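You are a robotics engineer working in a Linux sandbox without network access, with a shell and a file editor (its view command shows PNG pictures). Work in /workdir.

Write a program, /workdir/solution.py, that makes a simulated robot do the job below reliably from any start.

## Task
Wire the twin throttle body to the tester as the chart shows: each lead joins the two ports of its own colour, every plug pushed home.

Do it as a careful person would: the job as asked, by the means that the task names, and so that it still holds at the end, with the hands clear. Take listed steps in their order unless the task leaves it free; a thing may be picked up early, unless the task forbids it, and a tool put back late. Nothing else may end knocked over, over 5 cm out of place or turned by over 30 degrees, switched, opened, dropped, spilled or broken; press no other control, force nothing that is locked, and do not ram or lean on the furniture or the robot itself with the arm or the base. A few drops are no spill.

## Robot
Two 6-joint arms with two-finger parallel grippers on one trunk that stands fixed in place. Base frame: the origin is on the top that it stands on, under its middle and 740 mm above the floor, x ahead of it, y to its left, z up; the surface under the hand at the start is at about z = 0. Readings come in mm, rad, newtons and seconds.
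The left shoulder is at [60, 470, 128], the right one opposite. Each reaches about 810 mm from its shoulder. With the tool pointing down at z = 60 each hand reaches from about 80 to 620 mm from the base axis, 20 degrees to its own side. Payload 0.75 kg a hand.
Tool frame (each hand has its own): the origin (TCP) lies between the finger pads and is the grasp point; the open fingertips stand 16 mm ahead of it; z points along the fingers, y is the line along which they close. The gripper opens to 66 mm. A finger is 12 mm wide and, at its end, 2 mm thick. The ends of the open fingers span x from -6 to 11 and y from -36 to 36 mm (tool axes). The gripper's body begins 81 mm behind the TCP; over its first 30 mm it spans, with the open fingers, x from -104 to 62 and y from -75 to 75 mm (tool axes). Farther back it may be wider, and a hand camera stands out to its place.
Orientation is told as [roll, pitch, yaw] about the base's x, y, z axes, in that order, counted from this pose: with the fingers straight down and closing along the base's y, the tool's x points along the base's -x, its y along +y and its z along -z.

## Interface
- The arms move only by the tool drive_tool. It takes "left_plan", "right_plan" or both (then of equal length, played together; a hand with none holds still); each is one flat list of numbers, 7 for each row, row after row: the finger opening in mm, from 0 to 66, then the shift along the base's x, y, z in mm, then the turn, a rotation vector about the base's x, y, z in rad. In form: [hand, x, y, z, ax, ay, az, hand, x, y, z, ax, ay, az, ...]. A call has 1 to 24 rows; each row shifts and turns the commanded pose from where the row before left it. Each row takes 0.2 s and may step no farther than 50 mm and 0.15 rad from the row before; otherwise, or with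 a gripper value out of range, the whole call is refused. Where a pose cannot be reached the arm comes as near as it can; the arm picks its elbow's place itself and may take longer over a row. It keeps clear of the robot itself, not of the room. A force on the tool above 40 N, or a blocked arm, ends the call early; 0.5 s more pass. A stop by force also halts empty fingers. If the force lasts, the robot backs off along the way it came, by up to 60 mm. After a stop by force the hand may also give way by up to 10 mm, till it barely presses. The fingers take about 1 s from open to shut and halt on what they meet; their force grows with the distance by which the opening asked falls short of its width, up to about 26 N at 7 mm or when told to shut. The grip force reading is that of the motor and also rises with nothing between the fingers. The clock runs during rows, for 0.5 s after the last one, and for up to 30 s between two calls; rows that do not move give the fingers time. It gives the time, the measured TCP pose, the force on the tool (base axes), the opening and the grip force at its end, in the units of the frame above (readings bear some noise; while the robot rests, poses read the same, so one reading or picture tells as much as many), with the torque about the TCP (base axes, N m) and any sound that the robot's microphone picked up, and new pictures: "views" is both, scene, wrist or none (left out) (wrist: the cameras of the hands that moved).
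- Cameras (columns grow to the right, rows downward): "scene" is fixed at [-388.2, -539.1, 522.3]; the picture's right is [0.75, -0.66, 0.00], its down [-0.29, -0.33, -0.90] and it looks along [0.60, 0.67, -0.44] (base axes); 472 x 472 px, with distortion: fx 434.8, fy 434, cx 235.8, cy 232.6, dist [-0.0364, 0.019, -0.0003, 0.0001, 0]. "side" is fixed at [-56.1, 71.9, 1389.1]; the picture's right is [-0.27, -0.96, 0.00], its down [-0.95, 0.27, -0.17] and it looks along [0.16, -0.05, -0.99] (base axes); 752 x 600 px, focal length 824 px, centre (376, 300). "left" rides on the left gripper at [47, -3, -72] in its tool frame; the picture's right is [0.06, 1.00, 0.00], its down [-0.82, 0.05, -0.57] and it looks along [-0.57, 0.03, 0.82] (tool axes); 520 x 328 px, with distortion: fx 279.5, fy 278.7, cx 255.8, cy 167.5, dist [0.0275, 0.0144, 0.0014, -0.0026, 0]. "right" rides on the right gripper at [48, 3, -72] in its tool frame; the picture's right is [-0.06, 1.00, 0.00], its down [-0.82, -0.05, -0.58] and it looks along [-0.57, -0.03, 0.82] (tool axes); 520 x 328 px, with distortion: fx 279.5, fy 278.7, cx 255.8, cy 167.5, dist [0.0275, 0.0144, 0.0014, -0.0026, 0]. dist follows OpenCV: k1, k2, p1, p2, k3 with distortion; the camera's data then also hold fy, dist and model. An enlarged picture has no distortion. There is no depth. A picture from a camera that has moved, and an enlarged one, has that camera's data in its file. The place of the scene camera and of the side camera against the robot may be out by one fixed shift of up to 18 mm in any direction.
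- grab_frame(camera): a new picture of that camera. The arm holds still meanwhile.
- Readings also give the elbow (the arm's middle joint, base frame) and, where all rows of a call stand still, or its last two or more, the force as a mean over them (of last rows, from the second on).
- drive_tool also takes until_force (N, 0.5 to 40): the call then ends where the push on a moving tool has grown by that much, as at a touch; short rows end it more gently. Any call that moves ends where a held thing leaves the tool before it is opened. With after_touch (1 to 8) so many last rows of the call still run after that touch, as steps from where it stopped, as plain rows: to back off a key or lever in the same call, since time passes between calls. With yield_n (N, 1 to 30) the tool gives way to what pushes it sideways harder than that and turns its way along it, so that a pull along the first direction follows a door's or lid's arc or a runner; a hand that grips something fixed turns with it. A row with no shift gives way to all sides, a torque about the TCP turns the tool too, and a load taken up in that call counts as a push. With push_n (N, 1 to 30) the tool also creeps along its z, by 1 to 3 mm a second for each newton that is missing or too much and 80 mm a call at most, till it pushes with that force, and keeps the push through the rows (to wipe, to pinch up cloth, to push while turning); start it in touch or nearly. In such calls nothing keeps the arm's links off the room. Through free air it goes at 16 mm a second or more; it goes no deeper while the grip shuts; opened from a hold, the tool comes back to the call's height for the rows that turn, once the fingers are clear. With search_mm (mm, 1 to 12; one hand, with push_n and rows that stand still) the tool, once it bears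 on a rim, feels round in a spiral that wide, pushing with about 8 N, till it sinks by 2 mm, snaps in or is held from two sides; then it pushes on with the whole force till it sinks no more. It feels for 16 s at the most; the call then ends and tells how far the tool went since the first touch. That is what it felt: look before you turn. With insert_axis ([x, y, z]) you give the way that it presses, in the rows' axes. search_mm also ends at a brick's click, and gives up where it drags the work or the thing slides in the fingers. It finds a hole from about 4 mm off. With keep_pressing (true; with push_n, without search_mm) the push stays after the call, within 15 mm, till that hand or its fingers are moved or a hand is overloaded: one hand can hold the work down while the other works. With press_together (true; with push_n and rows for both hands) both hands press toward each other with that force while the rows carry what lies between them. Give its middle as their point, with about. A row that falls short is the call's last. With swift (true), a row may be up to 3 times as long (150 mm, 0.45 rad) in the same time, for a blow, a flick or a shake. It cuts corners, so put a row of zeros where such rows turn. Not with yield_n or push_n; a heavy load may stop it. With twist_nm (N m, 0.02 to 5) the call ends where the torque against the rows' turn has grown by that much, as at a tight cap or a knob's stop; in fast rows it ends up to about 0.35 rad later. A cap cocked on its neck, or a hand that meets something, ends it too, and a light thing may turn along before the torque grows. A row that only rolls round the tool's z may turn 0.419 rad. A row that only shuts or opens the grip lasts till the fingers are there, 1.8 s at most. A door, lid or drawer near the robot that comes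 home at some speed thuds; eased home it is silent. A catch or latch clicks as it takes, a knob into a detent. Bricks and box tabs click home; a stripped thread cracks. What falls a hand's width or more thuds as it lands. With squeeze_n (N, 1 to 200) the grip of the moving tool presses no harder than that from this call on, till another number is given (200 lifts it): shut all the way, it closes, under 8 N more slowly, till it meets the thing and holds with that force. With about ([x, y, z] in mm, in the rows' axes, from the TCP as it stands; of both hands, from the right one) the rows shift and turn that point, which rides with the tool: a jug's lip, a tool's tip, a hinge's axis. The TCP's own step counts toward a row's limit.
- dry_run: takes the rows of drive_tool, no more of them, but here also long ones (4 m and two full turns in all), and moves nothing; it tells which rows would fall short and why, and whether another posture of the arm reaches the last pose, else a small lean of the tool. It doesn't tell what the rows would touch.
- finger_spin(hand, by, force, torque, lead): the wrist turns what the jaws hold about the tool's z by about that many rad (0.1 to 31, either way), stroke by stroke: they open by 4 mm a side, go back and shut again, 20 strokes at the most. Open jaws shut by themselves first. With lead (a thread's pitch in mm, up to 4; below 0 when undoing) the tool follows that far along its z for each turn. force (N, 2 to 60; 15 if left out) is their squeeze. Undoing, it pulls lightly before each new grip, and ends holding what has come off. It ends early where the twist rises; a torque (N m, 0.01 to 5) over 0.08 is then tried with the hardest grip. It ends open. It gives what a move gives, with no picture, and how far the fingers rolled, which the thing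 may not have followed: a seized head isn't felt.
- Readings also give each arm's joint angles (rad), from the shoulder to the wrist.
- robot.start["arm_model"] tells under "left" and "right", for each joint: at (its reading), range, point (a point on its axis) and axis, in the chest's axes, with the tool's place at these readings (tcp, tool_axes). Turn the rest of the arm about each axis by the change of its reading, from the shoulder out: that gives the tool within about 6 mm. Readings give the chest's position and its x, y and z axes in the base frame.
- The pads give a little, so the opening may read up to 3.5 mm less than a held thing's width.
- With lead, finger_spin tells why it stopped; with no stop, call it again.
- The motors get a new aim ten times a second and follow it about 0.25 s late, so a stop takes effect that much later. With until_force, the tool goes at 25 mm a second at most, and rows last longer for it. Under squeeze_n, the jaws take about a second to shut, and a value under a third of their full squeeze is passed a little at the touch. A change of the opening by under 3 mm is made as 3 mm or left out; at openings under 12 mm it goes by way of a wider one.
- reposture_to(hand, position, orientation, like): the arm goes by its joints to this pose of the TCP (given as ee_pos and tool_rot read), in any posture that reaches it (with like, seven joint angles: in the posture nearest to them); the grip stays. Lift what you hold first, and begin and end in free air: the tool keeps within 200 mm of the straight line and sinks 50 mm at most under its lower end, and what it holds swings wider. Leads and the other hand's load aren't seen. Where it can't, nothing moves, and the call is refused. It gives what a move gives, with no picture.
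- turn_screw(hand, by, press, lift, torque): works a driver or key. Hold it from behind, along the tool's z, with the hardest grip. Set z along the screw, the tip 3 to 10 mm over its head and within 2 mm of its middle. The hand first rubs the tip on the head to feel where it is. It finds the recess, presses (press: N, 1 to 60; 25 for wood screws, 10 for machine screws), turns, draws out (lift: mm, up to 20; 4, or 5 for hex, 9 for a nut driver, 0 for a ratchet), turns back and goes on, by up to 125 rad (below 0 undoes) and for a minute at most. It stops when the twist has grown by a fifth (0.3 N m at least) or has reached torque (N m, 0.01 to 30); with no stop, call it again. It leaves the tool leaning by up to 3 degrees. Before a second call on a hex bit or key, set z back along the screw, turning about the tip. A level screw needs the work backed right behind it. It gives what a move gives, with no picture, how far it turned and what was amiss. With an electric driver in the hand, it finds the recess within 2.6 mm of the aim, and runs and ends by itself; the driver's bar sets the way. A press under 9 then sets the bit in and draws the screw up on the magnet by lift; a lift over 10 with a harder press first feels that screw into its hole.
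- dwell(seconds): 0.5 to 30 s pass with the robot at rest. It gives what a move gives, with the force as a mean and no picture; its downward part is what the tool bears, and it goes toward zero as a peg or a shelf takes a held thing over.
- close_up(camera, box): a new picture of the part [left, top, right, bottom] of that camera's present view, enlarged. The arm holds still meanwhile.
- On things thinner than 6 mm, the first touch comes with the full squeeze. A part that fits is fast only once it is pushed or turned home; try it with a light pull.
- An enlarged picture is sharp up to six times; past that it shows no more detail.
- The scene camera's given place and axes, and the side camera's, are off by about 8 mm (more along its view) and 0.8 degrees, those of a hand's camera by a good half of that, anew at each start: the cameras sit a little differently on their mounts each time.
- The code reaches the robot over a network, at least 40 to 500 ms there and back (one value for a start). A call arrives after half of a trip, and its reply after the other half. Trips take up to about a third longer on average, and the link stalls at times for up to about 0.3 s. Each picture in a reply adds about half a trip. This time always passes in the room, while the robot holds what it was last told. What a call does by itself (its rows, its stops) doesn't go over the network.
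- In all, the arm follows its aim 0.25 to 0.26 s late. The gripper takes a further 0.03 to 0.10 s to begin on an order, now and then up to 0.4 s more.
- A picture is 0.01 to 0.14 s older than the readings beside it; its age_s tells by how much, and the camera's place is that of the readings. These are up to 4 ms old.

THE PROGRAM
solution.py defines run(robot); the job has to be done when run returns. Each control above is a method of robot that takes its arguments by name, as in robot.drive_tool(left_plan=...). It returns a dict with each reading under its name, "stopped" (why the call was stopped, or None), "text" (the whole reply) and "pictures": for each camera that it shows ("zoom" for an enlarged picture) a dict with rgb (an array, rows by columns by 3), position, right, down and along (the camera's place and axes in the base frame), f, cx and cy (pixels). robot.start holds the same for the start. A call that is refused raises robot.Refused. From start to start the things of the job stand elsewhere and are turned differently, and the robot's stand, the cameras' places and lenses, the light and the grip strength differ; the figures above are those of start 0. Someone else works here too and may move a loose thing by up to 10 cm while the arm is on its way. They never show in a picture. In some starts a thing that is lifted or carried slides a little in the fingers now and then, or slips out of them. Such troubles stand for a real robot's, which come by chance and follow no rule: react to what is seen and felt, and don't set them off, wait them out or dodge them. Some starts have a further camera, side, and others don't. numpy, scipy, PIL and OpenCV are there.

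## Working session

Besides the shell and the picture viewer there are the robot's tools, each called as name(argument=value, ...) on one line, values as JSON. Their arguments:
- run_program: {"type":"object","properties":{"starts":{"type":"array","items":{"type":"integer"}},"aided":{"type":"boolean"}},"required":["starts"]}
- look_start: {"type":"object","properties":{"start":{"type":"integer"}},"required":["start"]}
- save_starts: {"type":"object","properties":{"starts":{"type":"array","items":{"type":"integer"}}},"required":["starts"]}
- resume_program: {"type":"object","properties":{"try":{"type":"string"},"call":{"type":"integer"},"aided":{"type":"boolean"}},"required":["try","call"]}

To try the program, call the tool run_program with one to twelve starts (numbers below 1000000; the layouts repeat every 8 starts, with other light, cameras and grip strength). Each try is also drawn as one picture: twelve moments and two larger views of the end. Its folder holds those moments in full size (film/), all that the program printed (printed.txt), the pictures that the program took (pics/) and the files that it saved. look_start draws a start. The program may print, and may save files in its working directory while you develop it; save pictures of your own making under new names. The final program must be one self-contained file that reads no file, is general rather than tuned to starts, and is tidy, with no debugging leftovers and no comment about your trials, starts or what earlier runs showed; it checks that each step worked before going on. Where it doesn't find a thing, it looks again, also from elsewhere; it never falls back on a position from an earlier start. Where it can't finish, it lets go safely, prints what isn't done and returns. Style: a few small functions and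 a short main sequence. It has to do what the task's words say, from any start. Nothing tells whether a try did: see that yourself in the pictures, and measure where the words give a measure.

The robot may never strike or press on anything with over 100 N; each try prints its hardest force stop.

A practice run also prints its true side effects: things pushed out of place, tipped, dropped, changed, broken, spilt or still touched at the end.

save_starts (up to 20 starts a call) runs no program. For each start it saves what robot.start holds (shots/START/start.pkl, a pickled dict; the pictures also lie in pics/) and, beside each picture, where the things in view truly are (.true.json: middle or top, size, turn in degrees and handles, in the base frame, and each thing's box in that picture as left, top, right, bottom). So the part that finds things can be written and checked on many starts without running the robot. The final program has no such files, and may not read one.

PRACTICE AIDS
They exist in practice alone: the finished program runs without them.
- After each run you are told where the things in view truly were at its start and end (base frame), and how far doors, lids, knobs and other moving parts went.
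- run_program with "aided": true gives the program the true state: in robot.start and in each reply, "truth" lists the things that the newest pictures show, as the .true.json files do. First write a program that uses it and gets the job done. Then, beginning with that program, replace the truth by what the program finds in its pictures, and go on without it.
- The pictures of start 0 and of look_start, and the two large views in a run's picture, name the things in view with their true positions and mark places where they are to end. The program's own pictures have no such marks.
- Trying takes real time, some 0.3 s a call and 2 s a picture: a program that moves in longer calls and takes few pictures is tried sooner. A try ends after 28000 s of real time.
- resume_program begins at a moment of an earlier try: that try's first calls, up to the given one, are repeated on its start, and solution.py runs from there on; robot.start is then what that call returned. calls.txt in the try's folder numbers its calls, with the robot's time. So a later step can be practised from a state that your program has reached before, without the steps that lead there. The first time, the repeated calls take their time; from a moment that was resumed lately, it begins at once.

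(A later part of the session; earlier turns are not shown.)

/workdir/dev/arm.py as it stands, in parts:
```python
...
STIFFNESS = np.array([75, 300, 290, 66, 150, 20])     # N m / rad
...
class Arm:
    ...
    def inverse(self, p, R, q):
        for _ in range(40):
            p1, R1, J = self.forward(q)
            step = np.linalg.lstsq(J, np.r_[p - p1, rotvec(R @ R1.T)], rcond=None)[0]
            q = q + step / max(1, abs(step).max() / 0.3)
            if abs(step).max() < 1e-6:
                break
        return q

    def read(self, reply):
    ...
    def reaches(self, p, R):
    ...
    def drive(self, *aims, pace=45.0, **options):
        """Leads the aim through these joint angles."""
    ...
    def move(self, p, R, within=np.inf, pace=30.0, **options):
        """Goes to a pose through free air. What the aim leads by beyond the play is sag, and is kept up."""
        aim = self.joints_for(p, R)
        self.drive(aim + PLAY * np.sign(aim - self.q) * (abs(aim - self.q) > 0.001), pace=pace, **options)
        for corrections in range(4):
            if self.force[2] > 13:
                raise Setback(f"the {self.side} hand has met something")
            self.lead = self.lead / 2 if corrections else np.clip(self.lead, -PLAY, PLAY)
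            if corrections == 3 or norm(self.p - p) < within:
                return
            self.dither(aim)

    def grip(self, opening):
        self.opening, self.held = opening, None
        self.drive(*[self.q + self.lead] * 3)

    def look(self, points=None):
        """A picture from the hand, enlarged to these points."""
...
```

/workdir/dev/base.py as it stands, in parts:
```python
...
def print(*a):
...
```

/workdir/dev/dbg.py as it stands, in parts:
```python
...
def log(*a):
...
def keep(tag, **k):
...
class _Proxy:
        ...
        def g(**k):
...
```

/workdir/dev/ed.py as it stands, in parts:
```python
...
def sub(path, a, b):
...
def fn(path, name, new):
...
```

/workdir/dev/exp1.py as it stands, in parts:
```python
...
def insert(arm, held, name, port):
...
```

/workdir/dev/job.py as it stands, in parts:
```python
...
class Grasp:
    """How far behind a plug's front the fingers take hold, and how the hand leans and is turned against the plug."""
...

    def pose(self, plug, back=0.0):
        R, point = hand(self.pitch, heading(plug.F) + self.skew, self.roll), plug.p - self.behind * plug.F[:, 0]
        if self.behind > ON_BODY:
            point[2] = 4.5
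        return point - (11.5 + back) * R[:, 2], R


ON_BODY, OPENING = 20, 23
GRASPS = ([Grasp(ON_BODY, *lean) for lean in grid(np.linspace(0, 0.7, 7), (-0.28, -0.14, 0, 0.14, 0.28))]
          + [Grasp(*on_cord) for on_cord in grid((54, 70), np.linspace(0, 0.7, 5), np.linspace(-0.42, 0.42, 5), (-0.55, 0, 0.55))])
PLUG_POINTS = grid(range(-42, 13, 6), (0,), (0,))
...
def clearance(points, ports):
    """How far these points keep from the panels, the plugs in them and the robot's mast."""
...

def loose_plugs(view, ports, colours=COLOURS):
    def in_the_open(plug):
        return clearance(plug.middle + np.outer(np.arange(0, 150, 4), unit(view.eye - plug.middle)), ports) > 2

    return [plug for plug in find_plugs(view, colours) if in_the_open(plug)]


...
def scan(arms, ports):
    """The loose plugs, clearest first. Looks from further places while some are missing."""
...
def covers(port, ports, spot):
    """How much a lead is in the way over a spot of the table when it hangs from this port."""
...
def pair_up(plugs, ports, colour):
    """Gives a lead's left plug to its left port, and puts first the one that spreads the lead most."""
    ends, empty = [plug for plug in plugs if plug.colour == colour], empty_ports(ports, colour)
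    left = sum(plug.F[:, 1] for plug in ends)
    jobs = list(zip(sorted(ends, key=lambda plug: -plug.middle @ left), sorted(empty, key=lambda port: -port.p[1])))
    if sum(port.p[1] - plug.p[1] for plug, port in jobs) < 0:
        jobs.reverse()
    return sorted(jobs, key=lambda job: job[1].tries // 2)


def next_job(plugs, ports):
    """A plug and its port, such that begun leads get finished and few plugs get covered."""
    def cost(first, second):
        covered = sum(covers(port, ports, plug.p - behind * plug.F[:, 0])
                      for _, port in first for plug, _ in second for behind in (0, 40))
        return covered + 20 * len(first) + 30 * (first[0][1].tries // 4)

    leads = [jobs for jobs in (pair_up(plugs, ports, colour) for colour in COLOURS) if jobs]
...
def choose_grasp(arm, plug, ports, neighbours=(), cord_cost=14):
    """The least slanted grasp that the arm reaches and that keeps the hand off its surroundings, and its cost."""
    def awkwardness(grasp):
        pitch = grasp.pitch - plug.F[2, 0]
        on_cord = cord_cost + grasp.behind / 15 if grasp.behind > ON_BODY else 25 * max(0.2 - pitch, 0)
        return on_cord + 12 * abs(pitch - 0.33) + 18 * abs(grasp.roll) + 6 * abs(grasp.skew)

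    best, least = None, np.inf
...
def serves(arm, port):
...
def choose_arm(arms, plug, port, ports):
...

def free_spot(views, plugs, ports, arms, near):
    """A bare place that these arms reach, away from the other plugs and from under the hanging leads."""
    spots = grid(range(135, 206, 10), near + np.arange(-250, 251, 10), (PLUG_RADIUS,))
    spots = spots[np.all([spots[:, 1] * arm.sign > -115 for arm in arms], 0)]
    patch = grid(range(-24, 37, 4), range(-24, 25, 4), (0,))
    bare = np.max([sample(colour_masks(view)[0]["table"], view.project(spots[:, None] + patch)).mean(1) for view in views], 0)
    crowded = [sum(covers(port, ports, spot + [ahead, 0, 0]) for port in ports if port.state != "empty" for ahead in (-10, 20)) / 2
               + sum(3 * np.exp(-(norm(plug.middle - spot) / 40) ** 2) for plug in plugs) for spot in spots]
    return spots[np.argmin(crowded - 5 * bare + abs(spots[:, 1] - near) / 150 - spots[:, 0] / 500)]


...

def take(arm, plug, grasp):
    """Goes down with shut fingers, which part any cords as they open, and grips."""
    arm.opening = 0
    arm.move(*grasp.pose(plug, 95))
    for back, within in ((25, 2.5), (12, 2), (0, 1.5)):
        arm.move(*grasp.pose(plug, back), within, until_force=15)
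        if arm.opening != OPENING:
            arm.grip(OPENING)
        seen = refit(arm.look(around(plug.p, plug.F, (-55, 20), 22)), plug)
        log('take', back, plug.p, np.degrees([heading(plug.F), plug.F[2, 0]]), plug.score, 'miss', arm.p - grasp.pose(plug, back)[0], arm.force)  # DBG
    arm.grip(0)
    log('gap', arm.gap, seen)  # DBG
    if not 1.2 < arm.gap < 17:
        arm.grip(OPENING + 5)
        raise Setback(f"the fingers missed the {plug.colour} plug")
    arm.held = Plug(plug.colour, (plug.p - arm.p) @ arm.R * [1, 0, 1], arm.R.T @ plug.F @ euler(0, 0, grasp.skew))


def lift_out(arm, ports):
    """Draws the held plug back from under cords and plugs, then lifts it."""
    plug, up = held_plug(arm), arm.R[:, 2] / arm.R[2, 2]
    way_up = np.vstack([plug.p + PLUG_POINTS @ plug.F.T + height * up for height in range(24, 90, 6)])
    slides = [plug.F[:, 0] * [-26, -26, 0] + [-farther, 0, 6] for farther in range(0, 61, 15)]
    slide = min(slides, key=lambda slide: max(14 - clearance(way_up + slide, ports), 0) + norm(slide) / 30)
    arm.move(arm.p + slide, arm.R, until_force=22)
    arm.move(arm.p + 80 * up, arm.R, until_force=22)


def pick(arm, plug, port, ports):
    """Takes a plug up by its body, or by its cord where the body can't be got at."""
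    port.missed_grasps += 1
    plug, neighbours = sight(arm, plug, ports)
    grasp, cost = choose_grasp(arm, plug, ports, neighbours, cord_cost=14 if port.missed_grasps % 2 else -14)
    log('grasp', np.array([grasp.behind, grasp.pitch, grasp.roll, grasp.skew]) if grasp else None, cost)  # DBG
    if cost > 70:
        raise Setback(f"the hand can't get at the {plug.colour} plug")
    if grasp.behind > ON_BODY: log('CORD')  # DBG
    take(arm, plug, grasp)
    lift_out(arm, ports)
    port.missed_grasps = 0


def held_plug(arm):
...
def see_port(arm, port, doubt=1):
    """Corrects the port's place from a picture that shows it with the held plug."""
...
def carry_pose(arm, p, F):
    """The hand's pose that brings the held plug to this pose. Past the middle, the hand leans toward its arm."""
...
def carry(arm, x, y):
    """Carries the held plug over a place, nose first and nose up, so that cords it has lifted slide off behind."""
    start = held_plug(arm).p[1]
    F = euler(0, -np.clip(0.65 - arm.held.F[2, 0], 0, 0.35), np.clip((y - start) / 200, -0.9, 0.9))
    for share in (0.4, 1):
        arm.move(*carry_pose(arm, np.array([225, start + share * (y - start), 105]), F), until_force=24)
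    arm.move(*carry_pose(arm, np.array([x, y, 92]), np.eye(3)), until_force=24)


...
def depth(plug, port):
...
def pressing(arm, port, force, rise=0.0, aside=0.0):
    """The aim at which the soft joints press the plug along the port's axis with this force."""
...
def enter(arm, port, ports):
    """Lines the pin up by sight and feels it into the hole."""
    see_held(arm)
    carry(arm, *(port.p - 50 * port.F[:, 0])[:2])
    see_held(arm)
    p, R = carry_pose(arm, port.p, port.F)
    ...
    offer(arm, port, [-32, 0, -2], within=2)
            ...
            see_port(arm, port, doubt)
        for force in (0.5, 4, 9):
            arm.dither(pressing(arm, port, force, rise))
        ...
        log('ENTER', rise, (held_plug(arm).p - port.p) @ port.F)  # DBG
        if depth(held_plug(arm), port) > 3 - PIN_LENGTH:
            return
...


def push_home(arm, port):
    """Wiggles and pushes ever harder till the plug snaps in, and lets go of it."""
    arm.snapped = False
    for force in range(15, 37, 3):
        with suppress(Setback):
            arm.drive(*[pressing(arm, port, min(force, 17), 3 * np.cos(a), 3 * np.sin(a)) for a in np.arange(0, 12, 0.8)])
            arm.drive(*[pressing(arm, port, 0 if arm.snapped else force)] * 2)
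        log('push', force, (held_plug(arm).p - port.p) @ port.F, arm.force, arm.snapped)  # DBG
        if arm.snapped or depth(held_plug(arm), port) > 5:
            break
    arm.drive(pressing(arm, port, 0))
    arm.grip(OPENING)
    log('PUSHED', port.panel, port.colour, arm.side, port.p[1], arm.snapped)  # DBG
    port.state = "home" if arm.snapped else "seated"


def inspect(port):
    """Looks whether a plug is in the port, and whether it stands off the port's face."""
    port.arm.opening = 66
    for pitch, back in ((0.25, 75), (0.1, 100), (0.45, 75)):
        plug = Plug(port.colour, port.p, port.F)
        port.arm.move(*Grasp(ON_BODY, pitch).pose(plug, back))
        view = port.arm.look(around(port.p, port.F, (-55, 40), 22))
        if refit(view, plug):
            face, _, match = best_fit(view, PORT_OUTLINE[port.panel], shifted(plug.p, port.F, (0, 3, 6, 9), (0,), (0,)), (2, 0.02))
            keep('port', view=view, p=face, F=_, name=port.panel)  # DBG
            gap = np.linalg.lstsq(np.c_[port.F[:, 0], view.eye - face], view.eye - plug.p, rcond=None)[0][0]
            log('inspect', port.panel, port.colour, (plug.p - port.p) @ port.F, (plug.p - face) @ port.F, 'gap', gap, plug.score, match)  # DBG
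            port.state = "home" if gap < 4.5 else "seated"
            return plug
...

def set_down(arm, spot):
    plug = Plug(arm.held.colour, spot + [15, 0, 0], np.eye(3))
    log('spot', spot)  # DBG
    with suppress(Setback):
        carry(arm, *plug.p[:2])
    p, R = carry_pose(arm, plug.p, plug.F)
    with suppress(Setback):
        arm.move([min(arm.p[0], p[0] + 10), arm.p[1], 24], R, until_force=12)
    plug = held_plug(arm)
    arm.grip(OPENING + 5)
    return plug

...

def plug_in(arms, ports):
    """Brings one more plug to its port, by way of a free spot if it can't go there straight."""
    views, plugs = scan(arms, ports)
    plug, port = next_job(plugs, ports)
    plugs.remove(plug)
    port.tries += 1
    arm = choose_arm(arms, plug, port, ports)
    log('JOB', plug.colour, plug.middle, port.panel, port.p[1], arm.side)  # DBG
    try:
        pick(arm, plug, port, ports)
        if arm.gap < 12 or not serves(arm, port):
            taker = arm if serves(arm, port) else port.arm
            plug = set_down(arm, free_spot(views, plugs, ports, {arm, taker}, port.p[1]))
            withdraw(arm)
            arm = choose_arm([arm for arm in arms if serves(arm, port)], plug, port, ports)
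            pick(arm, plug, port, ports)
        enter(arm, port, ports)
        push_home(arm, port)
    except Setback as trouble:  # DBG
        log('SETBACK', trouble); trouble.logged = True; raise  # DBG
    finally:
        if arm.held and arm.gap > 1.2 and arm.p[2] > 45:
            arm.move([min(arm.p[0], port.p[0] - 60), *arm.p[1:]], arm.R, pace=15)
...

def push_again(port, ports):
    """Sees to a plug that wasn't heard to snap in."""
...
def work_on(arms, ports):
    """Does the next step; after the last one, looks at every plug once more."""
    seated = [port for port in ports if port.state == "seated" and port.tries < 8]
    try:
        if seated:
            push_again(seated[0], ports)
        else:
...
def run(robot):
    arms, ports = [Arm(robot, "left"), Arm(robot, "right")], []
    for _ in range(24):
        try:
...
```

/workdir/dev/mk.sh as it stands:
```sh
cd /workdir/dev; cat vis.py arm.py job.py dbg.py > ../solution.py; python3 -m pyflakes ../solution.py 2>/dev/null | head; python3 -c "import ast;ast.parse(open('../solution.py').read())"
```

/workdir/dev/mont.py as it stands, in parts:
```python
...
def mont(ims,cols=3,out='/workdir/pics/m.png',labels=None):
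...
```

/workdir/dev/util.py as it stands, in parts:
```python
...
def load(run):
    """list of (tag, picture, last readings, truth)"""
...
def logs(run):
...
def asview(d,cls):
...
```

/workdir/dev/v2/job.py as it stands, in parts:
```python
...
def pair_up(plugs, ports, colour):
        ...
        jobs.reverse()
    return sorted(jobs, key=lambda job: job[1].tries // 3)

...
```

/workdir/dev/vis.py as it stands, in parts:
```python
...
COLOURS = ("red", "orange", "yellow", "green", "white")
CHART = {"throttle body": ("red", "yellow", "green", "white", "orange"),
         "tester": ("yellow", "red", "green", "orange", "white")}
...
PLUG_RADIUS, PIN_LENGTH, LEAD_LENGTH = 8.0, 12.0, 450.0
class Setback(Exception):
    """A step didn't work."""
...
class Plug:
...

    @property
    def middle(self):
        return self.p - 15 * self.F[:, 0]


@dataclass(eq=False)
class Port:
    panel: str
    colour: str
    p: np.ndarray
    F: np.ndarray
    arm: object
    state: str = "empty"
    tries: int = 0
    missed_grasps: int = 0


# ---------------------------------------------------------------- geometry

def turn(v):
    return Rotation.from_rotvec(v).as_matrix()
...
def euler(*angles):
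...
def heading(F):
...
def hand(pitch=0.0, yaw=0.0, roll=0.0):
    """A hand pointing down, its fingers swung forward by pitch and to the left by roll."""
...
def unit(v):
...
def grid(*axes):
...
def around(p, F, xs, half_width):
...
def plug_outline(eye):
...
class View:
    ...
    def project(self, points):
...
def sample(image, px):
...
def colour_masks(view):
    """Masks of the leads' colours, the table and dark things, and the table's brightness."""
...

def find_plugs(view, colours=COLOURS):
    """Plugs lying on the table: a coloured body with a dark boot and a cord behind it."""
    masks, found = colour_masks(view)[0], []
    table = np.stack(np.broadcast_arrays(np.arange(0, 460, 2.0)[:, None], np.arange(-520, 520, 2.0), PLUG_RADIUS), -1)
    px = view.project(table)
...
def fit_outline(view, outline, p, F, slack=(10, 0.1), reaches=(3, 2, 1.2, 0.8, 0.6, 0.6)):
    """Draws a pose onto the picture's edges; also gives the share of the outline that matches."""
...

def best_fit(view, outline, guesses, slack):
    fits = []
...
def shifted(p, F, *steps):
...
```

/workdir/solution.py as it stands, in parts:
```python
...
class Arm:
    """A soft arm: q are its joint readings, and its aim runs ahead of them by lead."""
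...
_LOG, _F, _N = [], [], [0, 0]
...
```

View /workdir/pics/m.png

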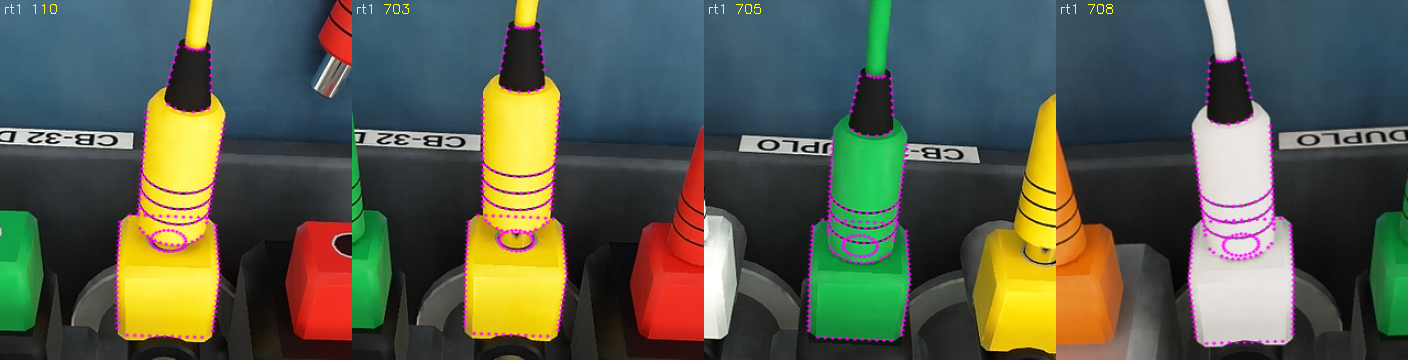

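```bash
cd /workdir/dev && mkdir -p v3 && cp vis.py arm.py job.py v3/ && cat ed.py && cat > e4.py <<'E'
from ed import sub, fn
# ---- vision
sub('vis.py', '''def find_plugs(view, colours=COLOURS):
    """Plugs lying on the table: a coloured body with a dark boot and a cord behind it."""''', '''def find_plugs(view, colours=COLOURS, height=PLUG_RADIUS):
    """Plugs that lie at this height: a coloured body with a dark boot and a cord behind it."""''')
sub('vis.py', "np.arange(-520, 520, 2.0), PLUG_RADIUS), -1)", "np.arange(-520, 520, 2.0), height), -1)")
fn('vis.py', 'best_fit', '''def best_fit(view, outline, guesses, slack, check=None):
    fits = []
    for guess in guesses:
        p, F, match = fit_outline(view, outline, *guess, slack)
        fits.append((p, F, match if check is None or check(view, p, F) else 0))
        if fits[-1][2] > 0.8:
            break
    return max(fits, key=lambda fit: fit[2])
''')
fn('vis.py', 'refit', '''def boot_shows(view, p, F):
    """Whether the picture is dark where this pose of a plug puts its black boot."""
    side = unit(np.cross(F[:, 0], p - view.eye))
    facing = np.array([F[:, 0], side, np.cross(F[:, 0], side)])
    boot, body = (sample(view.rgb, view.project(p + points @ facing)).max(-1)
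                  for points in (grid((-33, -36, -39), (-2, 0, 2), (3,)), grid((-3, -18, -26), (-5, 0, 5), (6,))))
    return np.percentile(boot, 40) < 0.4 * np.median(body)


def refit(view, plug, slack=(6, 0.15)):
    """Corrects a plug's pose from a near picture; tells whether the plug was made out."""
    guesses = []
    for tilt in (0, 0.35, -0.35, 0.7, -0.7):
        F = plug.F @ euler(0, tilt, 0)
        guesses += shifted(plug.middle + 15 * F[:, 0], F, range(-9, 10, 3), (-8, -4, 0, 4, 8) if tilt == 0 else (-3, 0, 3), (0,))
    p, F, plug.score = best_fit(view, plug_outline, guesses, slack, boot_shows)
    if plug.score > 0.55:
        plug.p, plug.F = p, F
    keep('plug', view=view, p=p, F=F)  # DBG
    return plug.score > 0.55
''')
# ---- arm
sub('arm.py', '''            if self.force[2] > 13:
                raise Setback(f"the {self.side} hand has met something")
''', '''            if self.force[2] > 10:
                self.drive(self.q)
                if norm(self.p - p) > 7:
                    raise Setback(f"the {self.side} hand has met something")
                return
''')
E
python3 e4.py && cat > refit_test.py <<'E'
from util import *
import vis
from vis import *
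vis.keep=lambda *a,**k:None
ims=[];lab=[]
for s,ns in {0:[348,352,361],1:[322,331,524],3:[565,571,711,721,780],4:[150],5:[470],6:[408],7:[383,402,408]}.items():
    L=[(n,d) for n,t,d in logs(f'021_start{s}') if t=='plug']
    for n in ns:
        i=[k for k,(m,_) in enumerate(L) if m==n][0]; d=L[i][1]; v=asview(d['view'],View)
        F=euler(0,0,heading(d['F'])); mid=d['p']-15*d['F'][:,0]; g=Plug('x',mid+15*F[:,0],F); ok=refit(v,g)
        im=np.ascontiguousarray(v.rgb[...,::-1].astype(np.uint8))
        for q in v.project(g.p+plug_outline((v.eye-g.p)@g.F)[:,:3]@g.F.T): cv2.circle(im,tuple(int(x) for x in np.clip(q,-1e4,1e4)*16),20,(255,0,255),-1,cv2.LINE_AA,4)
        ims.append(cv2.resize(im[:,100:420],None,fx=.7,fy=.7,interpolation=cv2.INTER_AREA)); lab.append(f'{s} {n} {g.score:.2f} {g.F[2,0]*57:.0f}')
mont(ims,6,labels=lab)
E
python3 refit_test.py
```

```text
import re
def sub(path, a, b):
    s=open(path).read(); assert s.count(a)==1,(path,a,s.count(a)); open(path,'w').write(s.replace(a,b))
def fn(path, name, new):
    s=open(path).read(); m=re.search(r'^def %s\(.*?(?=^\S)'%name, s+'#', re.S|re.M); assert m,name
    s=s[:m.start()]+(new.strip('\n')+'\n\n\n' if new else '')+s[m.end():]; open(path,'w').write(s.rstrip('\n')+'\n')
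```

View /workdir/pics/m.png

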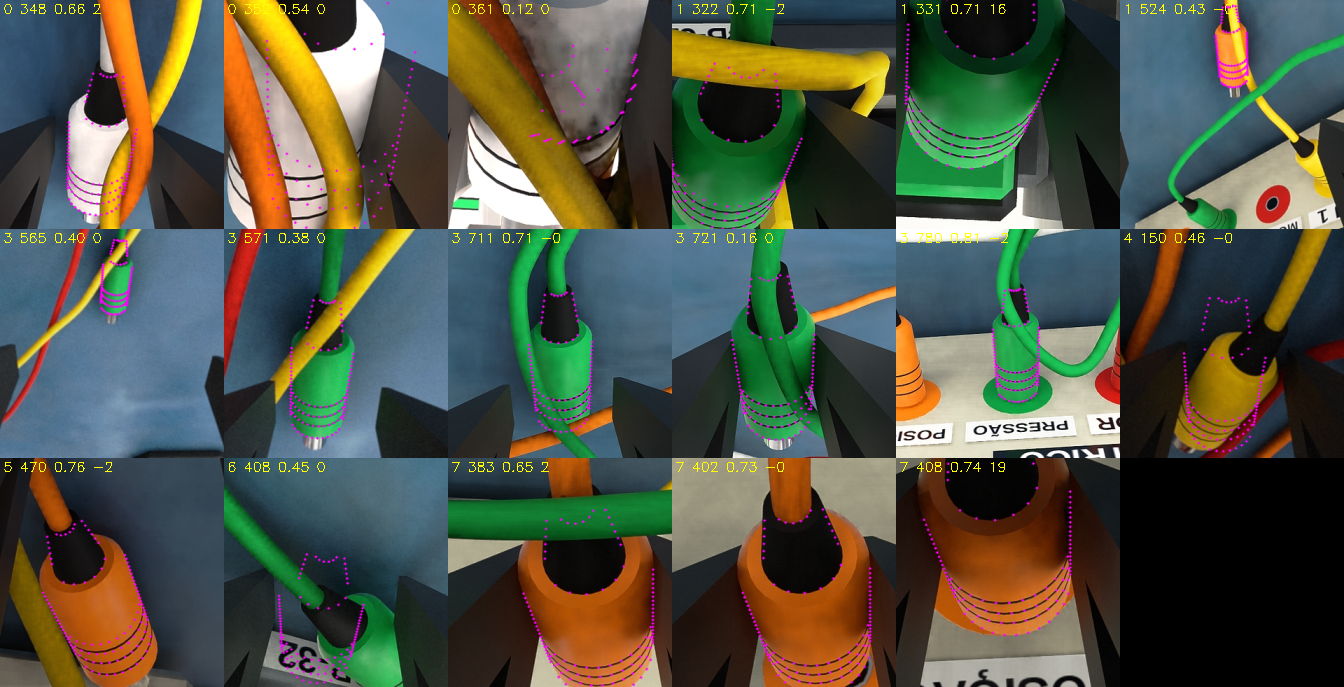

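```bash
cd /workdir/dev && cat > e5.py <<'E'
from ed import sub, fn
fn('vis.py', 'best_fit', '''def best_fit(view, outline, guesses, slack, credit=lambda p, F: 1):
    fits = []
    for guess in guesses:
        p, F, match = fit_outline(view, outline, *guess, slack)
        fits.append((p, F, match * credit(p, F)))
        if fits[-1][2] > 0.8:
            break
    return max(fits, key=lambda fit: fit[2])
''')
fn('vis.py', 'refit', '''def refit(view, plug, slack=(6, 0.15)):
    """Corrects a plug's pose from a near picture; tells whether the plug was made out."""
    def credit(p, F):
        return 1 if abs(F[2, 0] - plug.F[2, 0]) < 0.15 else 0.93 * boot_shows(view, p, F)

    guesses = []
    for tilt in (0, 0.35, -0.35, 0.7, -0.7):
        F = plug.F @ euler(0, tilt, 0)
        guesses += shifted(plug.middle + 15 * F[:, 0], F, range(-9, 10, 3), (-3, 0, 3) if tilt else range(-8, 9, 4), (0,))
    p, F, plug.score = best_fit(view, plug_outline, guesses, slack, credit)
    if plug.score > 0.52:
        plug.p, plug.F = p, F
    keep('plug', view=view, p=p, F=F)  # DBG
    return plug.score > 0.52
''')
# ---- job
sub('job.py', '''    def pose(self, plug, back=0.0):
        R, point = hand(self.pitch, heading(plug.F) + self.skew, self.roll), plug.p - self.behind * plug.F[:, 0]
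        if self.behind > ON_BODY:
            point[2] = 4.5
        return point - (11.5 + back) * R[:, 2], R


ON_BODY, OPENING = 20, 23
GRASPS = ([Grasp(ON_BODY, *lean) for lean in grid(np.linspace(0, 0.7, 7), (-0.28, -0.14, 0, 0.14, 0.28))]
''', '''    @property
    def on_cord(self):
        return self.behind > ON_BOOT

    def point(self, plug):
        x, y, z = plug.p - self.behind * plug.F[:, 0]
        return np.array([x, y, max(z - 7, 4.5) if self.on_cord else z])

    def pose(self, plug, back=0.0):
        R = hand(self.pitch, heading(plug.F) + self.skew, self.roll)
        return self.point(plug) - (11.5 + back) * R[:, 2], R

    def slant(self, plug):
        pitch = self.pitch - plug.F[2, 0]
        return 12 * abs(pitch - 0.33) + 25 * max(0.2 - pitch, 0) * (not self.on_cord) + 18 * abs(self.roll) + 6 * abs(self.skew)


ON_BODY, ON_BOOT, OPENING = 20, 40, 23
GRASPS = ([Grasp(ON_BODY, *lean) for lean in grid(np.linspace(0, 0.56, 6), np.linspace(-0.28, 0.28, 5))]
''')
fn('job.py', 'loose_plugs', '''def in_sight(point, eye, ports):
    return clearance(point + np.outer(np.arange(0, 150, 4), unit(eye - point)), ports) > 2


def loose_plugs(view, ports, colours=COLOURS, height=PLUG_RADIUS):
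    return [plug for plug in find_plugs(view, colours, height) if in_sight(plug.middle, view.eye, ports)]
''')
sub('job.py', "return sorted(jobs, key=lambda job: job[1].tries // 2)", "return sorted(jobs, key=lambda job: job[1].tries // 3)")
sub('job.py', '''        return covered + 20 * len(first) + 30 * (first[0][1].tries // 4)
''', '''        tries = sum(port.tries for _, port in first)
        return covered + 20 * (len(first) == 2 and not tries) + 30 * (tries // 6)
''')
sub('job.py', '''    def awkwardness(grasp):
        pitch = grasp.pitch - plug.F[2, 0]
        on_cord = cord_cost + grasp.behind / 15 if grasp.behind > ON_BODY else 25 * max(0.2 - pitch, 0)
        return on_cord + 12 * abs(pitch - 0.33) + 18 * abs(grasp.roll) + 6 * abs(grasp.skew)
''', '''    def awkwardness(grasp):
        return grasp.slant(plug) + grasp.on_cord * (cord_cost + grasp.behind / 15)
''')
fn('job.py', 'free_spot', '''def free_spot(views, plugs, ports, colour, arms, near):
    """A bare place that these arms and the lead reach, away from the other plugs and from under the hanging leads."""
    spots = grid(range(135, 206, 10), near + np.arange(-250, 251, 10), (PLUG_RADIUS,))
    spots = spots[np.all([spots[:, 1] * arm.sign > -115 for arm in arms], 0)]
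    patch = grid(range(-24, 37, 4), range(-24, 25, 4), (0,))
    bare = np.max([sample(colour_masks(view)[0]["table"], view.project(spots[:, None] + patch)).mean(1) for view in views], 0)
    cost = abs(spots[:, 1] - near) / 150 - spots[:, 0] / 500 - 5 * bare
    cost += sum(3 * np.exp(-(norm(plug.middle - spots, axis=1) / 40) ** 2) for plug in plugs)
    for port in ports:
        if port.state != "empty":
            cost += [np.mean([covers(port, ports, spot + [ahead, 0, 0]) for ahead in (-10, 20)]) for spot in spots]
            cost += (port.colour == colour) * np.maximum(norm(spots - port.p, axis=1) - 0.7 * LEAD_LENGTH, 0) / 15
    return spots[cost.argmin()]
''')
fn('job.py', 'sight', '''def viewpoints(arm, plug, ports):
    """Poses of the hand for a steep, a middling and a flat look at a plug; the least hidden first."""
    def cost(grasp):
        p, R = grasp.pose(plug, 115)
        hidden = sum(not in_sight(point, p + R @ arm.lens.eye, ports) for point in plug.p + PLUG_POINTS @ plug.F.T)
        return grasp.slant(plug) + 3 * hidden + 50 * (not arm.reaches(p, R))

    leans = grid((-0.28, 0, 0.28), np.linspace(0, -heading(plug.F), 3))
    best = [min((Grasp(ON_BODY, pitch, *lean) for lean in leans), key=cost) for pitch in (0.05, 0.33, 0.6)]
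    return [grasp.pose(plug, 115) for grasp in sorted(best, key=cost)]


def sight(arm, plug, ports):
    """Finds the plug, which its cord may hold in the air, and its neighbours anew from close above."""
    arm.opening = 55
    for pose in viewpoints(arm, plug, ports):
        arm.move(*pose, pace=45)
        view = arm.look(around(plug.middle, plug.F, (-70, 70), 70))
        keep('gaze', view=view)  # DBG
        near = [other for height in range(8, 45, 12) for other in loose_plugs(view, ports, [plug.colour], height)
                if norm(other.middle - plug.middle) < 60]
        near.sort(key=lambda other: norm(other.middle - plug.middle) / 200 - other.score)
        log('gaze', plug.middle, [(g.middle, round(float(g.score), 2)) for g in near])  # DBG
        for found in near[:3] + [plug]:
            if refit(view, found, (4, 0.07)):
                return found, [other for other in loose_plugs(view, ports)
                               if other.score > 0.75 and norm(np.cross(other.middle - found.middle, unit(view.eye - found.middle))) > 12]
    return plug, []


def line_up(arm, plug, grasp):
    """Corrects the plug's pose by a picture, and shifts it by as much as a cord that is to be gripped bends away."""
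    view = arm.look(around(plug.p, plug.F, (-grasp.behind - 35, 20), 22))
    seen = refit(view, plug)
    log('take', plug.p, np.degrees([heading(plug.F), plug.F[2, 0]]), plug.score, 'at', (grasp.point(plug) - arm.p) @ arm.R, arm.force)  # DBG
    if not grasp.on_cord:
        return seen
    shifts = np.arange(-20, 20.1, 0.5)
    hits = shifts[sample(colour_masks(view)[0][plug.colour], view.project(grasp.point(plug) + np.outer(shifts, arm.R[:, 1]))) > 0.5]
    if len(hits):
        plug.p = plug.p + arm.R[:, 1] * hits[abs(hits - min(hits, key=abs)) < 6].mean()
        log('cord off', hits[abs(hits - min(hits, key=abs)) < 6].mean(), len(hits))  # DBG
    return len(hits) > 0
''')
fn('job.py', 'take', '''def take(arm, plug, grasp):
    """Goes down with shut fingers, which part any cords as they open, and grips."""
    arm.opening = OPENING + 7
    arm.move(*grasp.pose(plug, 100))
    arm.move(*grasp.pose(plug, 62), within=4)
    if not line_up(arm, plug, grasp):
        raise Setback(f"the {plug.colour} plug isn't where it was seen")
    arm.grip(0)
    arm.move(*grasp.pose(plug, 35))
    arm.move(*grasp.pose(plug, 18 if grasp.on_cord else 15), within=2)
    arm.grip(OPENING)
    line_up(arm, plug, grasp)
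    for back in (13, 0):
        arm.move(*grasp.pose(plug, back), within=1.8)
    line_up(arm, plug, grasp)
    arm.grip(0)
    log('gap', arm.gap)  # DBG
    if not (1.2 if grasp.on_cord else 3.8) < arm.gap < 17:
        arm.grip(OPENING + 5)
        raise Setback(f"the fingers missed the {plug.colour} plug")
    arm.held = Plug(plug.colour, (plug.p - arm.p) @ arm.R * [1, 0, 1], arm.R.T @ plug.F @ euler(0, 0, grasp.skew))
''')
sub('job.py', "arm.R, until_force=22)\n    arm.move(arm.p + 80 * up, arm.R, until_force=22)", "arm.R, until_force=SNAG)\n    arm.move(arm.p + 80 * up, arm.R, until_force=SNAG)")
s=open('job.py').read().replace('until_force=24','until_force=SNAG').replace("ON_BODY, ON_BOOT, OPENING = 20, 40, 23","ON_BODY, ON_BOOT, OPENING, SNAG = 20, 40, 23, 25"); open('job.py','w').write(s)
fn('job.py', 'pick', '''def pick(arm, plug, port, ports):
    """Takes a plug up by its body, or by its cord where the body can't be made out or got at."""
    port.missed_grasps += 1
    plug, neighbours = sight(arm, plug, ports)
    by_body = plug.score > 0.52 and port.missed_grasps % 3
    grasp, cost = choose_grasp(arm, plug, ports, neighbours, cord_cost=14 if by_body else -30)
    log('grasp', np.array([grasp.behind, grasp.pitch, grasp.roll, grasp.skew]) if grasp else None, cost, plug.p, np.degrees([heading(plug.F), plug.F[2, 0]]), plug.score)  # DBG
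    if cost > 70:
        raise Setback(f"the hand can't get at the {plug.colour} plug")
    if grasp.on_cord: log('CORD')  # DBG
    take(arm, plug, grasp)
    lift_out(arm, ports)
    port.missed_grasps = 0
''')
fn('job.py', 'push_home', '''def push_home(arm, port):
    """Wiggles and pushes ever harder till the plug snaps in."""
    arm.snapped = False
    for force in range(15, 31, 3):
        with suppress(Setback):
            arm.drive(*[pressing(arm, port, min(force, 17), 3 * np.cos(a), 3 * np.sin(a)) for a in np.arange(0, 12, 0.8)])
            arm.drive(*[pressing(arm, port, 0 if arm.snapped else force)] * 2)
        log('push', force, (held_plug(arm).p - port.p) @ port.F, arm.force, arm.snapped)  # DBG
        if force > 21 and not arm.snapped:
            arm.push(force, port.F[:, 0])
            log('spush', force, (held_plug(arm).p - port.p) @ port.F, arm.force, arm.snapped)  # DBG
        if arm.snapped or depth(held_plug(arm), port) > 7:
            break
    arm.drive(pressing(arm, port, 0))
    log('PUSHED', port.panel, port.colour, arm.side, port.p[1], arm.snapped)  # DBG


def let_go(arm, port):
    """Leaves the plug in the port, provided that it has snapped in or is seen to stick in the hole."""
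    if not arm.snapped and port.state == "empty":
        see_port(arm, port)
        offset = (held_plug(arm).p - port.p) @ port.F
        if offset[0] < 2 - PIN_LENGTH or norm(offset[1:]) > 4:
            raise Setback(f"the {port.colour} pin isn't in its hole")
    port.state = "home" if arm.snapped else "seated"
    arm.grip(OPENING)
''')
sub('arm.py', '''    def grip(self, opening):''', '''    def push(self, force, axis):
        reply = self.robot.drive_tool(**{self.side + "_plan": [self.opening, 0, 0, 0, 0, 0, 0] * 3},
                                      push_n=force, search_mm=2, insert_axis=axis.tolist())
        self.read(reply)
        self.lead = np.zeros(6) if reply["stopped"] else self.J.T @ np.r_[-self.force / 1000, 0, 0, 0] / STIFFNESS

    def grip(self, opening):''')
sub('job.py', '''port.state = "home" if gap < 4.5 else "seated"''', '''port.state = "home" if gap < (4 if port.state == "home" or port.pushes > 1 else 2.5) else "seated"''')
sub('vis.py', "    missed_grasps: int = 0\n", "    missed_grasps: int = 0\n    pushes: int = 0\n")
fn('job.py', 'set_down', '''def set_down(arm, spot):
    log('spot', spot)  # DBG
    p, R = carry_pose(arm, spot + [15, 0, 0], np.eye(3))
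    with suppress(Setback):
        carry(arm, spot[0] + 15, spot[1])
    with suppress(Setback):
        for height, within in ((45, np.inf), (22, 4)):
            arm.move([min(arm.p[0], p[0] + 10), arm.p[1], height], R, within, pace=15)
    log('let go', arm.p, arm.force)  # DBG
    arm.grip(OPENING + 5)
''')
fn('job.py', 'plug_in', '''def plug_in(arms, ports):
    """Brings one more plug to its port or, if it can't go there straight, to a free spot on the way."""
    views, plugs = scan(arms, ports)
    plug, port = next_job(plugs, ports)
    plugs.remove(plug)
    port.tries += 1
    arm = choose_arm(arms, plug, port, ports)
    log('JOB', plug.colour, plug.middle, port.panel, port.p[1], arm.side)  # DBG
    try:
        pick(arm, plug, port, ports)
        if arm.gap > 12 and serves(arm, port):
            enter(arm, port, ports)
            push_home(arm, port)
            let_go(arm, port)
    except Setback as trouble:  # DBG
        log('SETBACK', trouble); trouble.logged = True; raise  # DBG
    finally:
        if arm.held and arm.gap > 1.2 and arm.p[2] > 45:
            arm.move([min(arm.p[0], port.p[0] - 60), *arm.p[1:]], arm.R, pace=15)
            takers = [arm] if serves(arm, port) else arms
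            set_down(arm, free_spot(views, plugs, ports, port.colour, takers, port.p[1]))
''')
fn('job.py', 'push_again', '''def push_again(port):
    """Sees to a plug that isn't surely home: the fingers grip its boot and bear on its shoulder."""
    plug = inspect(port)
    port.pushes += 1
    if port.state == "seated":
        log('JOB again', port.colour, port.panel)  # DBG
        take(port.arm, plug, Grasp(ON_BOOT, 0.33))
        port.p = plug.p + 6 * port.F[:, 0]
        push_home(port.arm, port)
        let_go(port.arm, port)
''')
sub('job.py', 'port.state == "seated" and port.tries < 8', 'port.state == "seated" and port.pushes < 5')
sub('job.py', "push_again(seated[0], ports)", "push_again(seated[0])")
sub('job.py', "for _ in range(24):", "for _ in range(40):")
E
python3 e5.py && python3 refit_test.py && cat plan_test.py
```

```text
import sys,pickle,json,glob; sys.path.insert(0,'/workdir')
import solution as S
from solution import *
S.log=lambda *a: None
for s in range(8):
    class R: start=pickle.load(open(f'/workdir/shots/{s}/start.pkl','rb'))
    arms=[Arm(R,'left'),Arm(R,'right')]
    T=max(([t for t in json.load(open(f))['things'] if t['name']=='test plug'] for f in glob.glob(f'../shots/{s}/pics/*.true.json')),key=len)
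    plugs=[]
    for i,t in enumerate(T):
        F=euler(0,0,np.radians((t['yaw']+180)%180-90)); plugs.append(Plug(['red','yellow','green','white','orange'][i//2],np.array(t['centre'])+15*F[:,0],F))
    yc={0:125,3:125,5:125,1:25,6:25,7:25,2:225,4:225}[s]
    ports=[Port(n,c,np.array([285,yc-300*j+45*(2-k),55.]),np.eye(3),arms[int(yc-300*j+45*(2-k)<0)]) for j,n in enumerate(CHART) for k,c in enumerate(CHART[n])]
    out=[]
    while plugs:
        plug,port=next_job(plugs,ports); plugs.remove(plug)
        arm = choose_arm(arms,plug,port,ports); g,k=choose_grasp(arm,plug,ports,plugs)
        c=sum(covers(q,ports,plug.middle) for q in ports if q.state!='empty' and q.colour!=port.colour)
        out.append('%s%d>%d%s%s(%s%.0f)'%(plug.colour[0],plug.p[1],port.p[1],arm.side[0].upper(),'' if serves(arm,port) else '*','c'*int(g.behind>20),k)); port.state='home'
    print(s,' '.join(out))
```

View /workdir/pics/m.png

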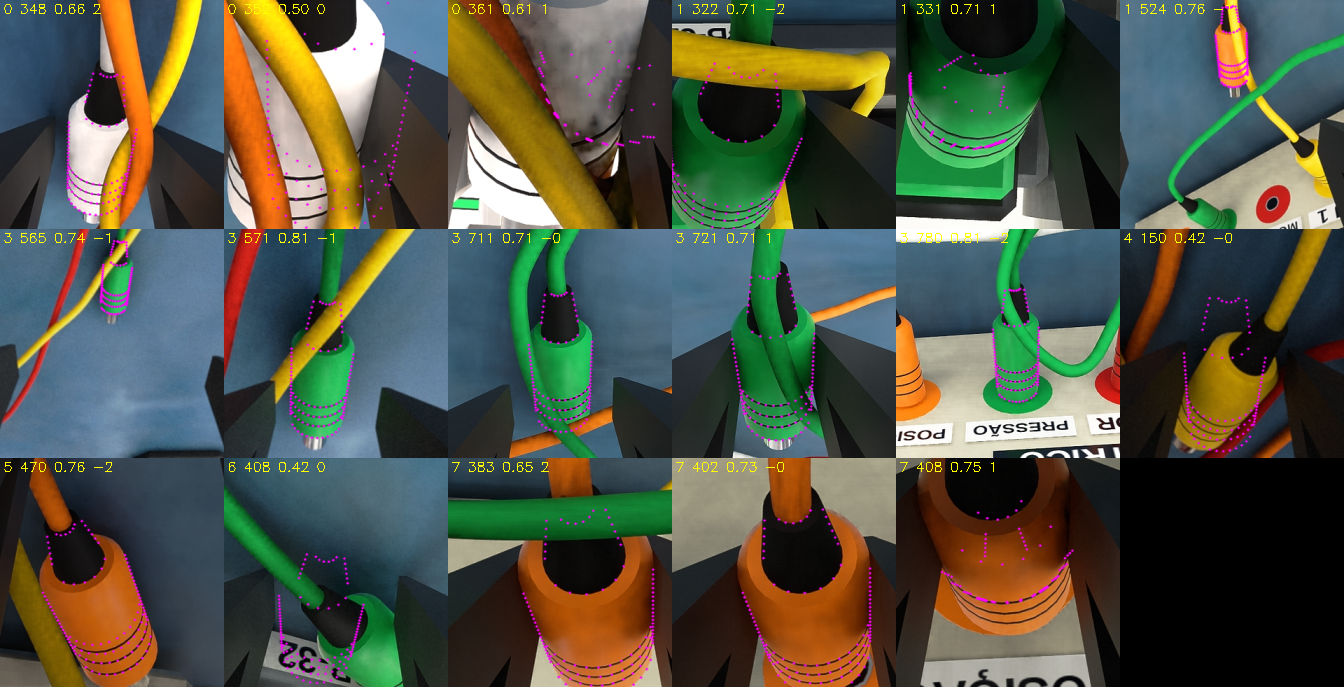

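```bash
cd /workdir/dev && python3 - <<'E'
from ed import sub, fn
sub('vis.py', '''        return 1 if abs(F[2, 0] - plug.F[2, 0]) < 0.15 else 0.93 * boot_shows(view, p, F)
''', '''        tipped = abs(F[2, 0] - plug.F[2, 0]) > 0.15
        return 1 - 0.06 * tipped if boot_shows(view, p, F) else 0.88 * (not tipped)
''')
sub('job.py', '''    arm.snapped = False
    for force in range(15, 31, 3):
''', '''    if not _N[1]: _N[1] = 1; arm.drive(pressing(arm, port, 0)); return  # DBG
    for force in range(15, 31, 3):
        if arm.snapped or depth(held_plug(arm), port) > 7:
            break
''')
sub('job.py', '''        if arm.snapped or depth(held_plug(arm), port) > 7:
            break
    arm.drive(pressing''', '''    arm.drive(pressing''')
sub('job.py', '''        for force in (0.5, 4, 9):''', '''        arm.snapped = False
        for force in (0.5, 4, 9):''')
sub('job.py', "        if depth(held_plug(arm), port) > 3 - PIN_LENGTH:", "        if arm.snapped or depth(held_plug(arm), port) > 3 - PIN_LENGTH:")
sub('job.py', "        port.p = plug.p + 6 * port.F[:, 0]\n", "        port.p, port.arm.snapped = plug.p + 6 * port.F[:, 0], False\n")
E
sh mk.sh && python3 plan_test.py && cat > sight_test.py <<'E'
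import sys,pickle,time; sys.path.insert(0,'/workdir')
import solution as S
from solution import *
from util import logs,asview
S.log=lambda *a: None
class R: start=pickle.load(open(f'/workdir/shots/0/start.pkl','rb'))
arms=[Arm(R,'left'),Arm(R,'right')]
yc=125
ports=[Port(n,c,np.array([285,yc-300*j+45*(2-k),55.]),np.eye(3),arms[int(yc-300*j+45*(2-k)<0)]) for j,n in enumerate(CHART) for k,c in enumerate(CHART[n])]
for run,n,c,m,h in (('021_start0',404,'white',(216,78,8),74),('021_start3',668,'green',(136,-241,16),0),('021_start4',554,'orange',(193,80,23),0),('021_start0',331,'white',(166,30,8),45)):
    v=asview([d for k,t,d in logs(run) if k==n and t=='gaze'][0]['view'],View)
    a=arms[int(m[1]<0)]; a.move=lambda *x,**k:None; a.look=lambda *x:v
    F=euler(0,0,np.radians(h)); t=time.time(); g,nb=sight(a,Plug(c,m+15*F[:,0],F),ports); print(c,g.middle,np.degrees([heading(g.F),g.F[2,0]]),g.score,len(nb),time.time()-t)
E
python3 sight_test.py
```

```text
0 o76>-220R(0) o113>35L(0) y-108>170L(5) y-143>-85R(1) w-129>80L(3) w-173>-265R(0) g182>-175R(5) g226>125L(0) r278>-130L*(c22) r314>215L(1)
1 y-200>70R(3) y-230>-185R(0) w-267>-20R(0) w-313>-365R(0) g-49>-275R(0) g-10>25L(0) o-167>-320R(0) o-111>-65R(0) r115>-230R(5) r156>115L(0)
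2 o45>-120R(0) o90>135L(0) r253>-30L(0) r296>315L(0) y4>270L(0) y-31>15L(0) g156>-75R(3) g195>225L(0) w-124>180L(4) w-168>-165R(0)
3 o-78>35L(0) o-122>-220R(0) r194>-130L*(0) r232>215L(0) y-89>170L(0) y-133>-85R(0) g83>-175R(0) g127>125L(1) w-171>80R(0) w-214>-265R(0)
4 r254>-30L(0) r298>315L(0) y102>270L(0) y74>15L(0) g161>-75R(5) g203>225L(0) w-152>180L(3) w-196>-165R(0) o28>-120R(0) o63>135L(0)
5 y-75>170L(3) y-113>-85R(0) g60>-175R(0) g100>125L(0) w-176>80R(0) w-214>-265R(0) o-39>-220R(0) o-3>35L(0) r273>-130L*(18) r316>215L(3)
6 o-184>-320R(0) o-139>-65R(0) r62>-230R(0) r103>115L(0) y-203>70R(0) y-243>-185R(0) g-42>-275R(0) g-11>25L(0) w-277>-20R(0) w-321>-365R(0)
7 y-127>70L(3) y-183>-185R(0) g-29>-275R(0) g10>25L(0) w-310>-20R(0) w-340>-365R(0) o-177>-320R(6) o-134>-65R(0) r102>-230R(3) r144>115L(0)
white [219.62  82.19  12.12] [74.66 34.29] 0.5852830188679244 1 1.4750843048095703
green [ 137.24 -189.13   32.55] [85.64 -5.45] 0.6339285714285714 0 1.5256907939910889
orange [239.65  84.77  16.63] [ -1.  -20.5] 0.6126785714285714 0 1.2803397178649902
white [166.62  27.46   6.37] [37.79  1.05] 0.7142857142857143 0 1.25404953956604
```

```bash
cd /workdir/dev && python3 - <<'E'
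from ed import sub, fn
sub('job.py', '''        for found in near[:3] + [plug]:
            if refit(view, found, (4, 0.07)):
                return found, [other for other in loose_plugs(view, ports)
                               if other.score > 0.75 and norm(np.cross(other.middle - found.middle, unit(view.eye - found.middle))) > 12]
    return plug, []
''', '''        found = [other for other in near[:4] + [plug] if refit(view, other, (4, 0.07))]
        log('found', [(g.middle, round(float(g.score), 2)) for g in found])  # DBG
        if found:
            plug = max(found, key=lambda other: other.score - norm(other.middle - expected) / 250)
            return plug, [other for other in loose_plugs(view, ports)
                          if other.score > 0.75 and norm(np.cross(other.middle - plug.middle, unit(view.eye - plug.middle))) > 12]
    return plug, []
''')
sub('job.py', '''    arm.opening = 55
    for pose in viewpoints(arm, plug, ports):
        arm.move(*pose, pace=45)
        view = arm.look(around(plug.middle, plug.F, (-70, 70), 70))''', '''    arm.opening, expected = 55, plug.middle
    for pose in viewpoints(arm, plug, ports):
        arm.move(*pose, pace=45)
        view = arm.look(around(expected, plug.F, (-70, 70), 70))''')
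sub('job.py', '''                if norm(other.middle - plug.middle) < 60]
        near.sort(key=lambda other: norm(other.middle - plug.middle) / 200 - other.score)''', '''                if norm(other.middle - expected) < 60]
        near.sort(key=lambda other: norm(other.middle - expected) / 200 - other.score)''')
E
sh mk.sh; sed -i 's/S.log=lambda \*a: None/S.log=lambda *a: print(*a)/' sight_test.py; python3 sight_test.py | sed 's/array//g; s/  */ /g' | cut -c1-250
```

```text
gaze [216. 78. 8.] [(([220., 82., 8.]), 0.85), (([216., 74., 20.]), 0.87), (([212., 66., 32.]), 0.88), (([210., 62., 44.]), 0.87)]
found [(([219.62, 82.19, 12.12]), 0.59), (([214.88, 69.98, 25.52]), 0.94), (([214.75, 69.73, 25.89]), 0.94), (([219.39, 81.64, 13. ]), 0.62)]
white [214.88 69.98 25.52] [73.38 17.99] 0.94 1 4.98111891746521
gaze [ 136. -241. 16.] [(([ 140., -186., 32.]), 0.98), (([ 156., -218., 8.]), 0.65)]
found [(([ 137.24, -189.13, 32.55]), 0.63)]
green [ 137.24 -189.13 32.55] [85.64 -5.45] 0.6339285714285714 0 3.986616849899292
gaze [193. 80. 23.] [(([248., 86., 20.]), 0.75), (([236., 86., 32.]), 0.66)]
found [(([239.65, 84.77, 16.63]), 0.61)]
orange [239.65 84.77 16.63] [ -1. -20.5] 0.6126785714285714 0 3.676999092102051
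gaze [166. 30. 8.] [(([168., 26., 8.]), 0.77), (([166., 24., 20.]), 0.71), (([160., 18., 32.]), 0.69)]
found [(([166.62, 27.46, 6.37]), 0.71), (([160.47, 21.94, 17.02]), 0.65), (([166.38, 27.26, 6.77]), 0.71)]
white [166.38 27.26 6.77] [38.01 0.83] 0.7142857142857143 0 4.745062828063965
```

```bash
cd /workdir/dev && python3 - <<'E'
from ed import sub, fn
fn('job.py', 'sight', '''def sight(arm, plug, ports):
    """Finds the plug, which its cord may hold in the air, and its neighbours anew from close above."""
    def doubt(other):
        return norm((other.middle - expected)[:2]) / 120 - other.score

    arm.opening, expected = 55, plug.middle
    for pose in viewpoints(arm, plug, ports):
        arm.move(*pose, pace=45)
        view = arm.look(around(expected, plug.F, (-70, 70), 70))
        keep('gaze', view=view)  # DBG
        near = [other for height in range(8, 45, 12) for other in loose_plugs(view, ports, [plug.colour], height)
                if norm(other.middle - expected) < 60]
        found = [other for other in sorted(near, key=doubt)[:4] + [plug] if refit(view, other, (4, 0.07))]
        log('gaze', expected, [(g.middle, round(float(g.score), 2)) for g in found])  # DBG
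        if found:
            plug = min(found, key=doubt)
            return plug, [other for other in loose_plugs(view, ports)
                          if other.score > 0.75 and norm(np.cross(other.middle - plug.middle, unit(view.eye - plug.middle))) > 12]
    return plug, []
''')
E
sh mk.sh; python3 sight_test.py | grep -v gaze
```

```text
white [214.88  69.98  25.52] [73.38 17.99] 0.94 1 5.0145182609558105
green [ 137.24 -189.13   32.55] [85.64 -5.45] 0.6339285714285714 0 4.249979734420776
orange [239.65  84.77  16.63] [ -1.  -20.5] 0.6126785714285714 0 4.540462255477905
white [166.62  27.46   6.37] [37.79  1.05] 0.7142857142857143 0 5.967564582824707
```

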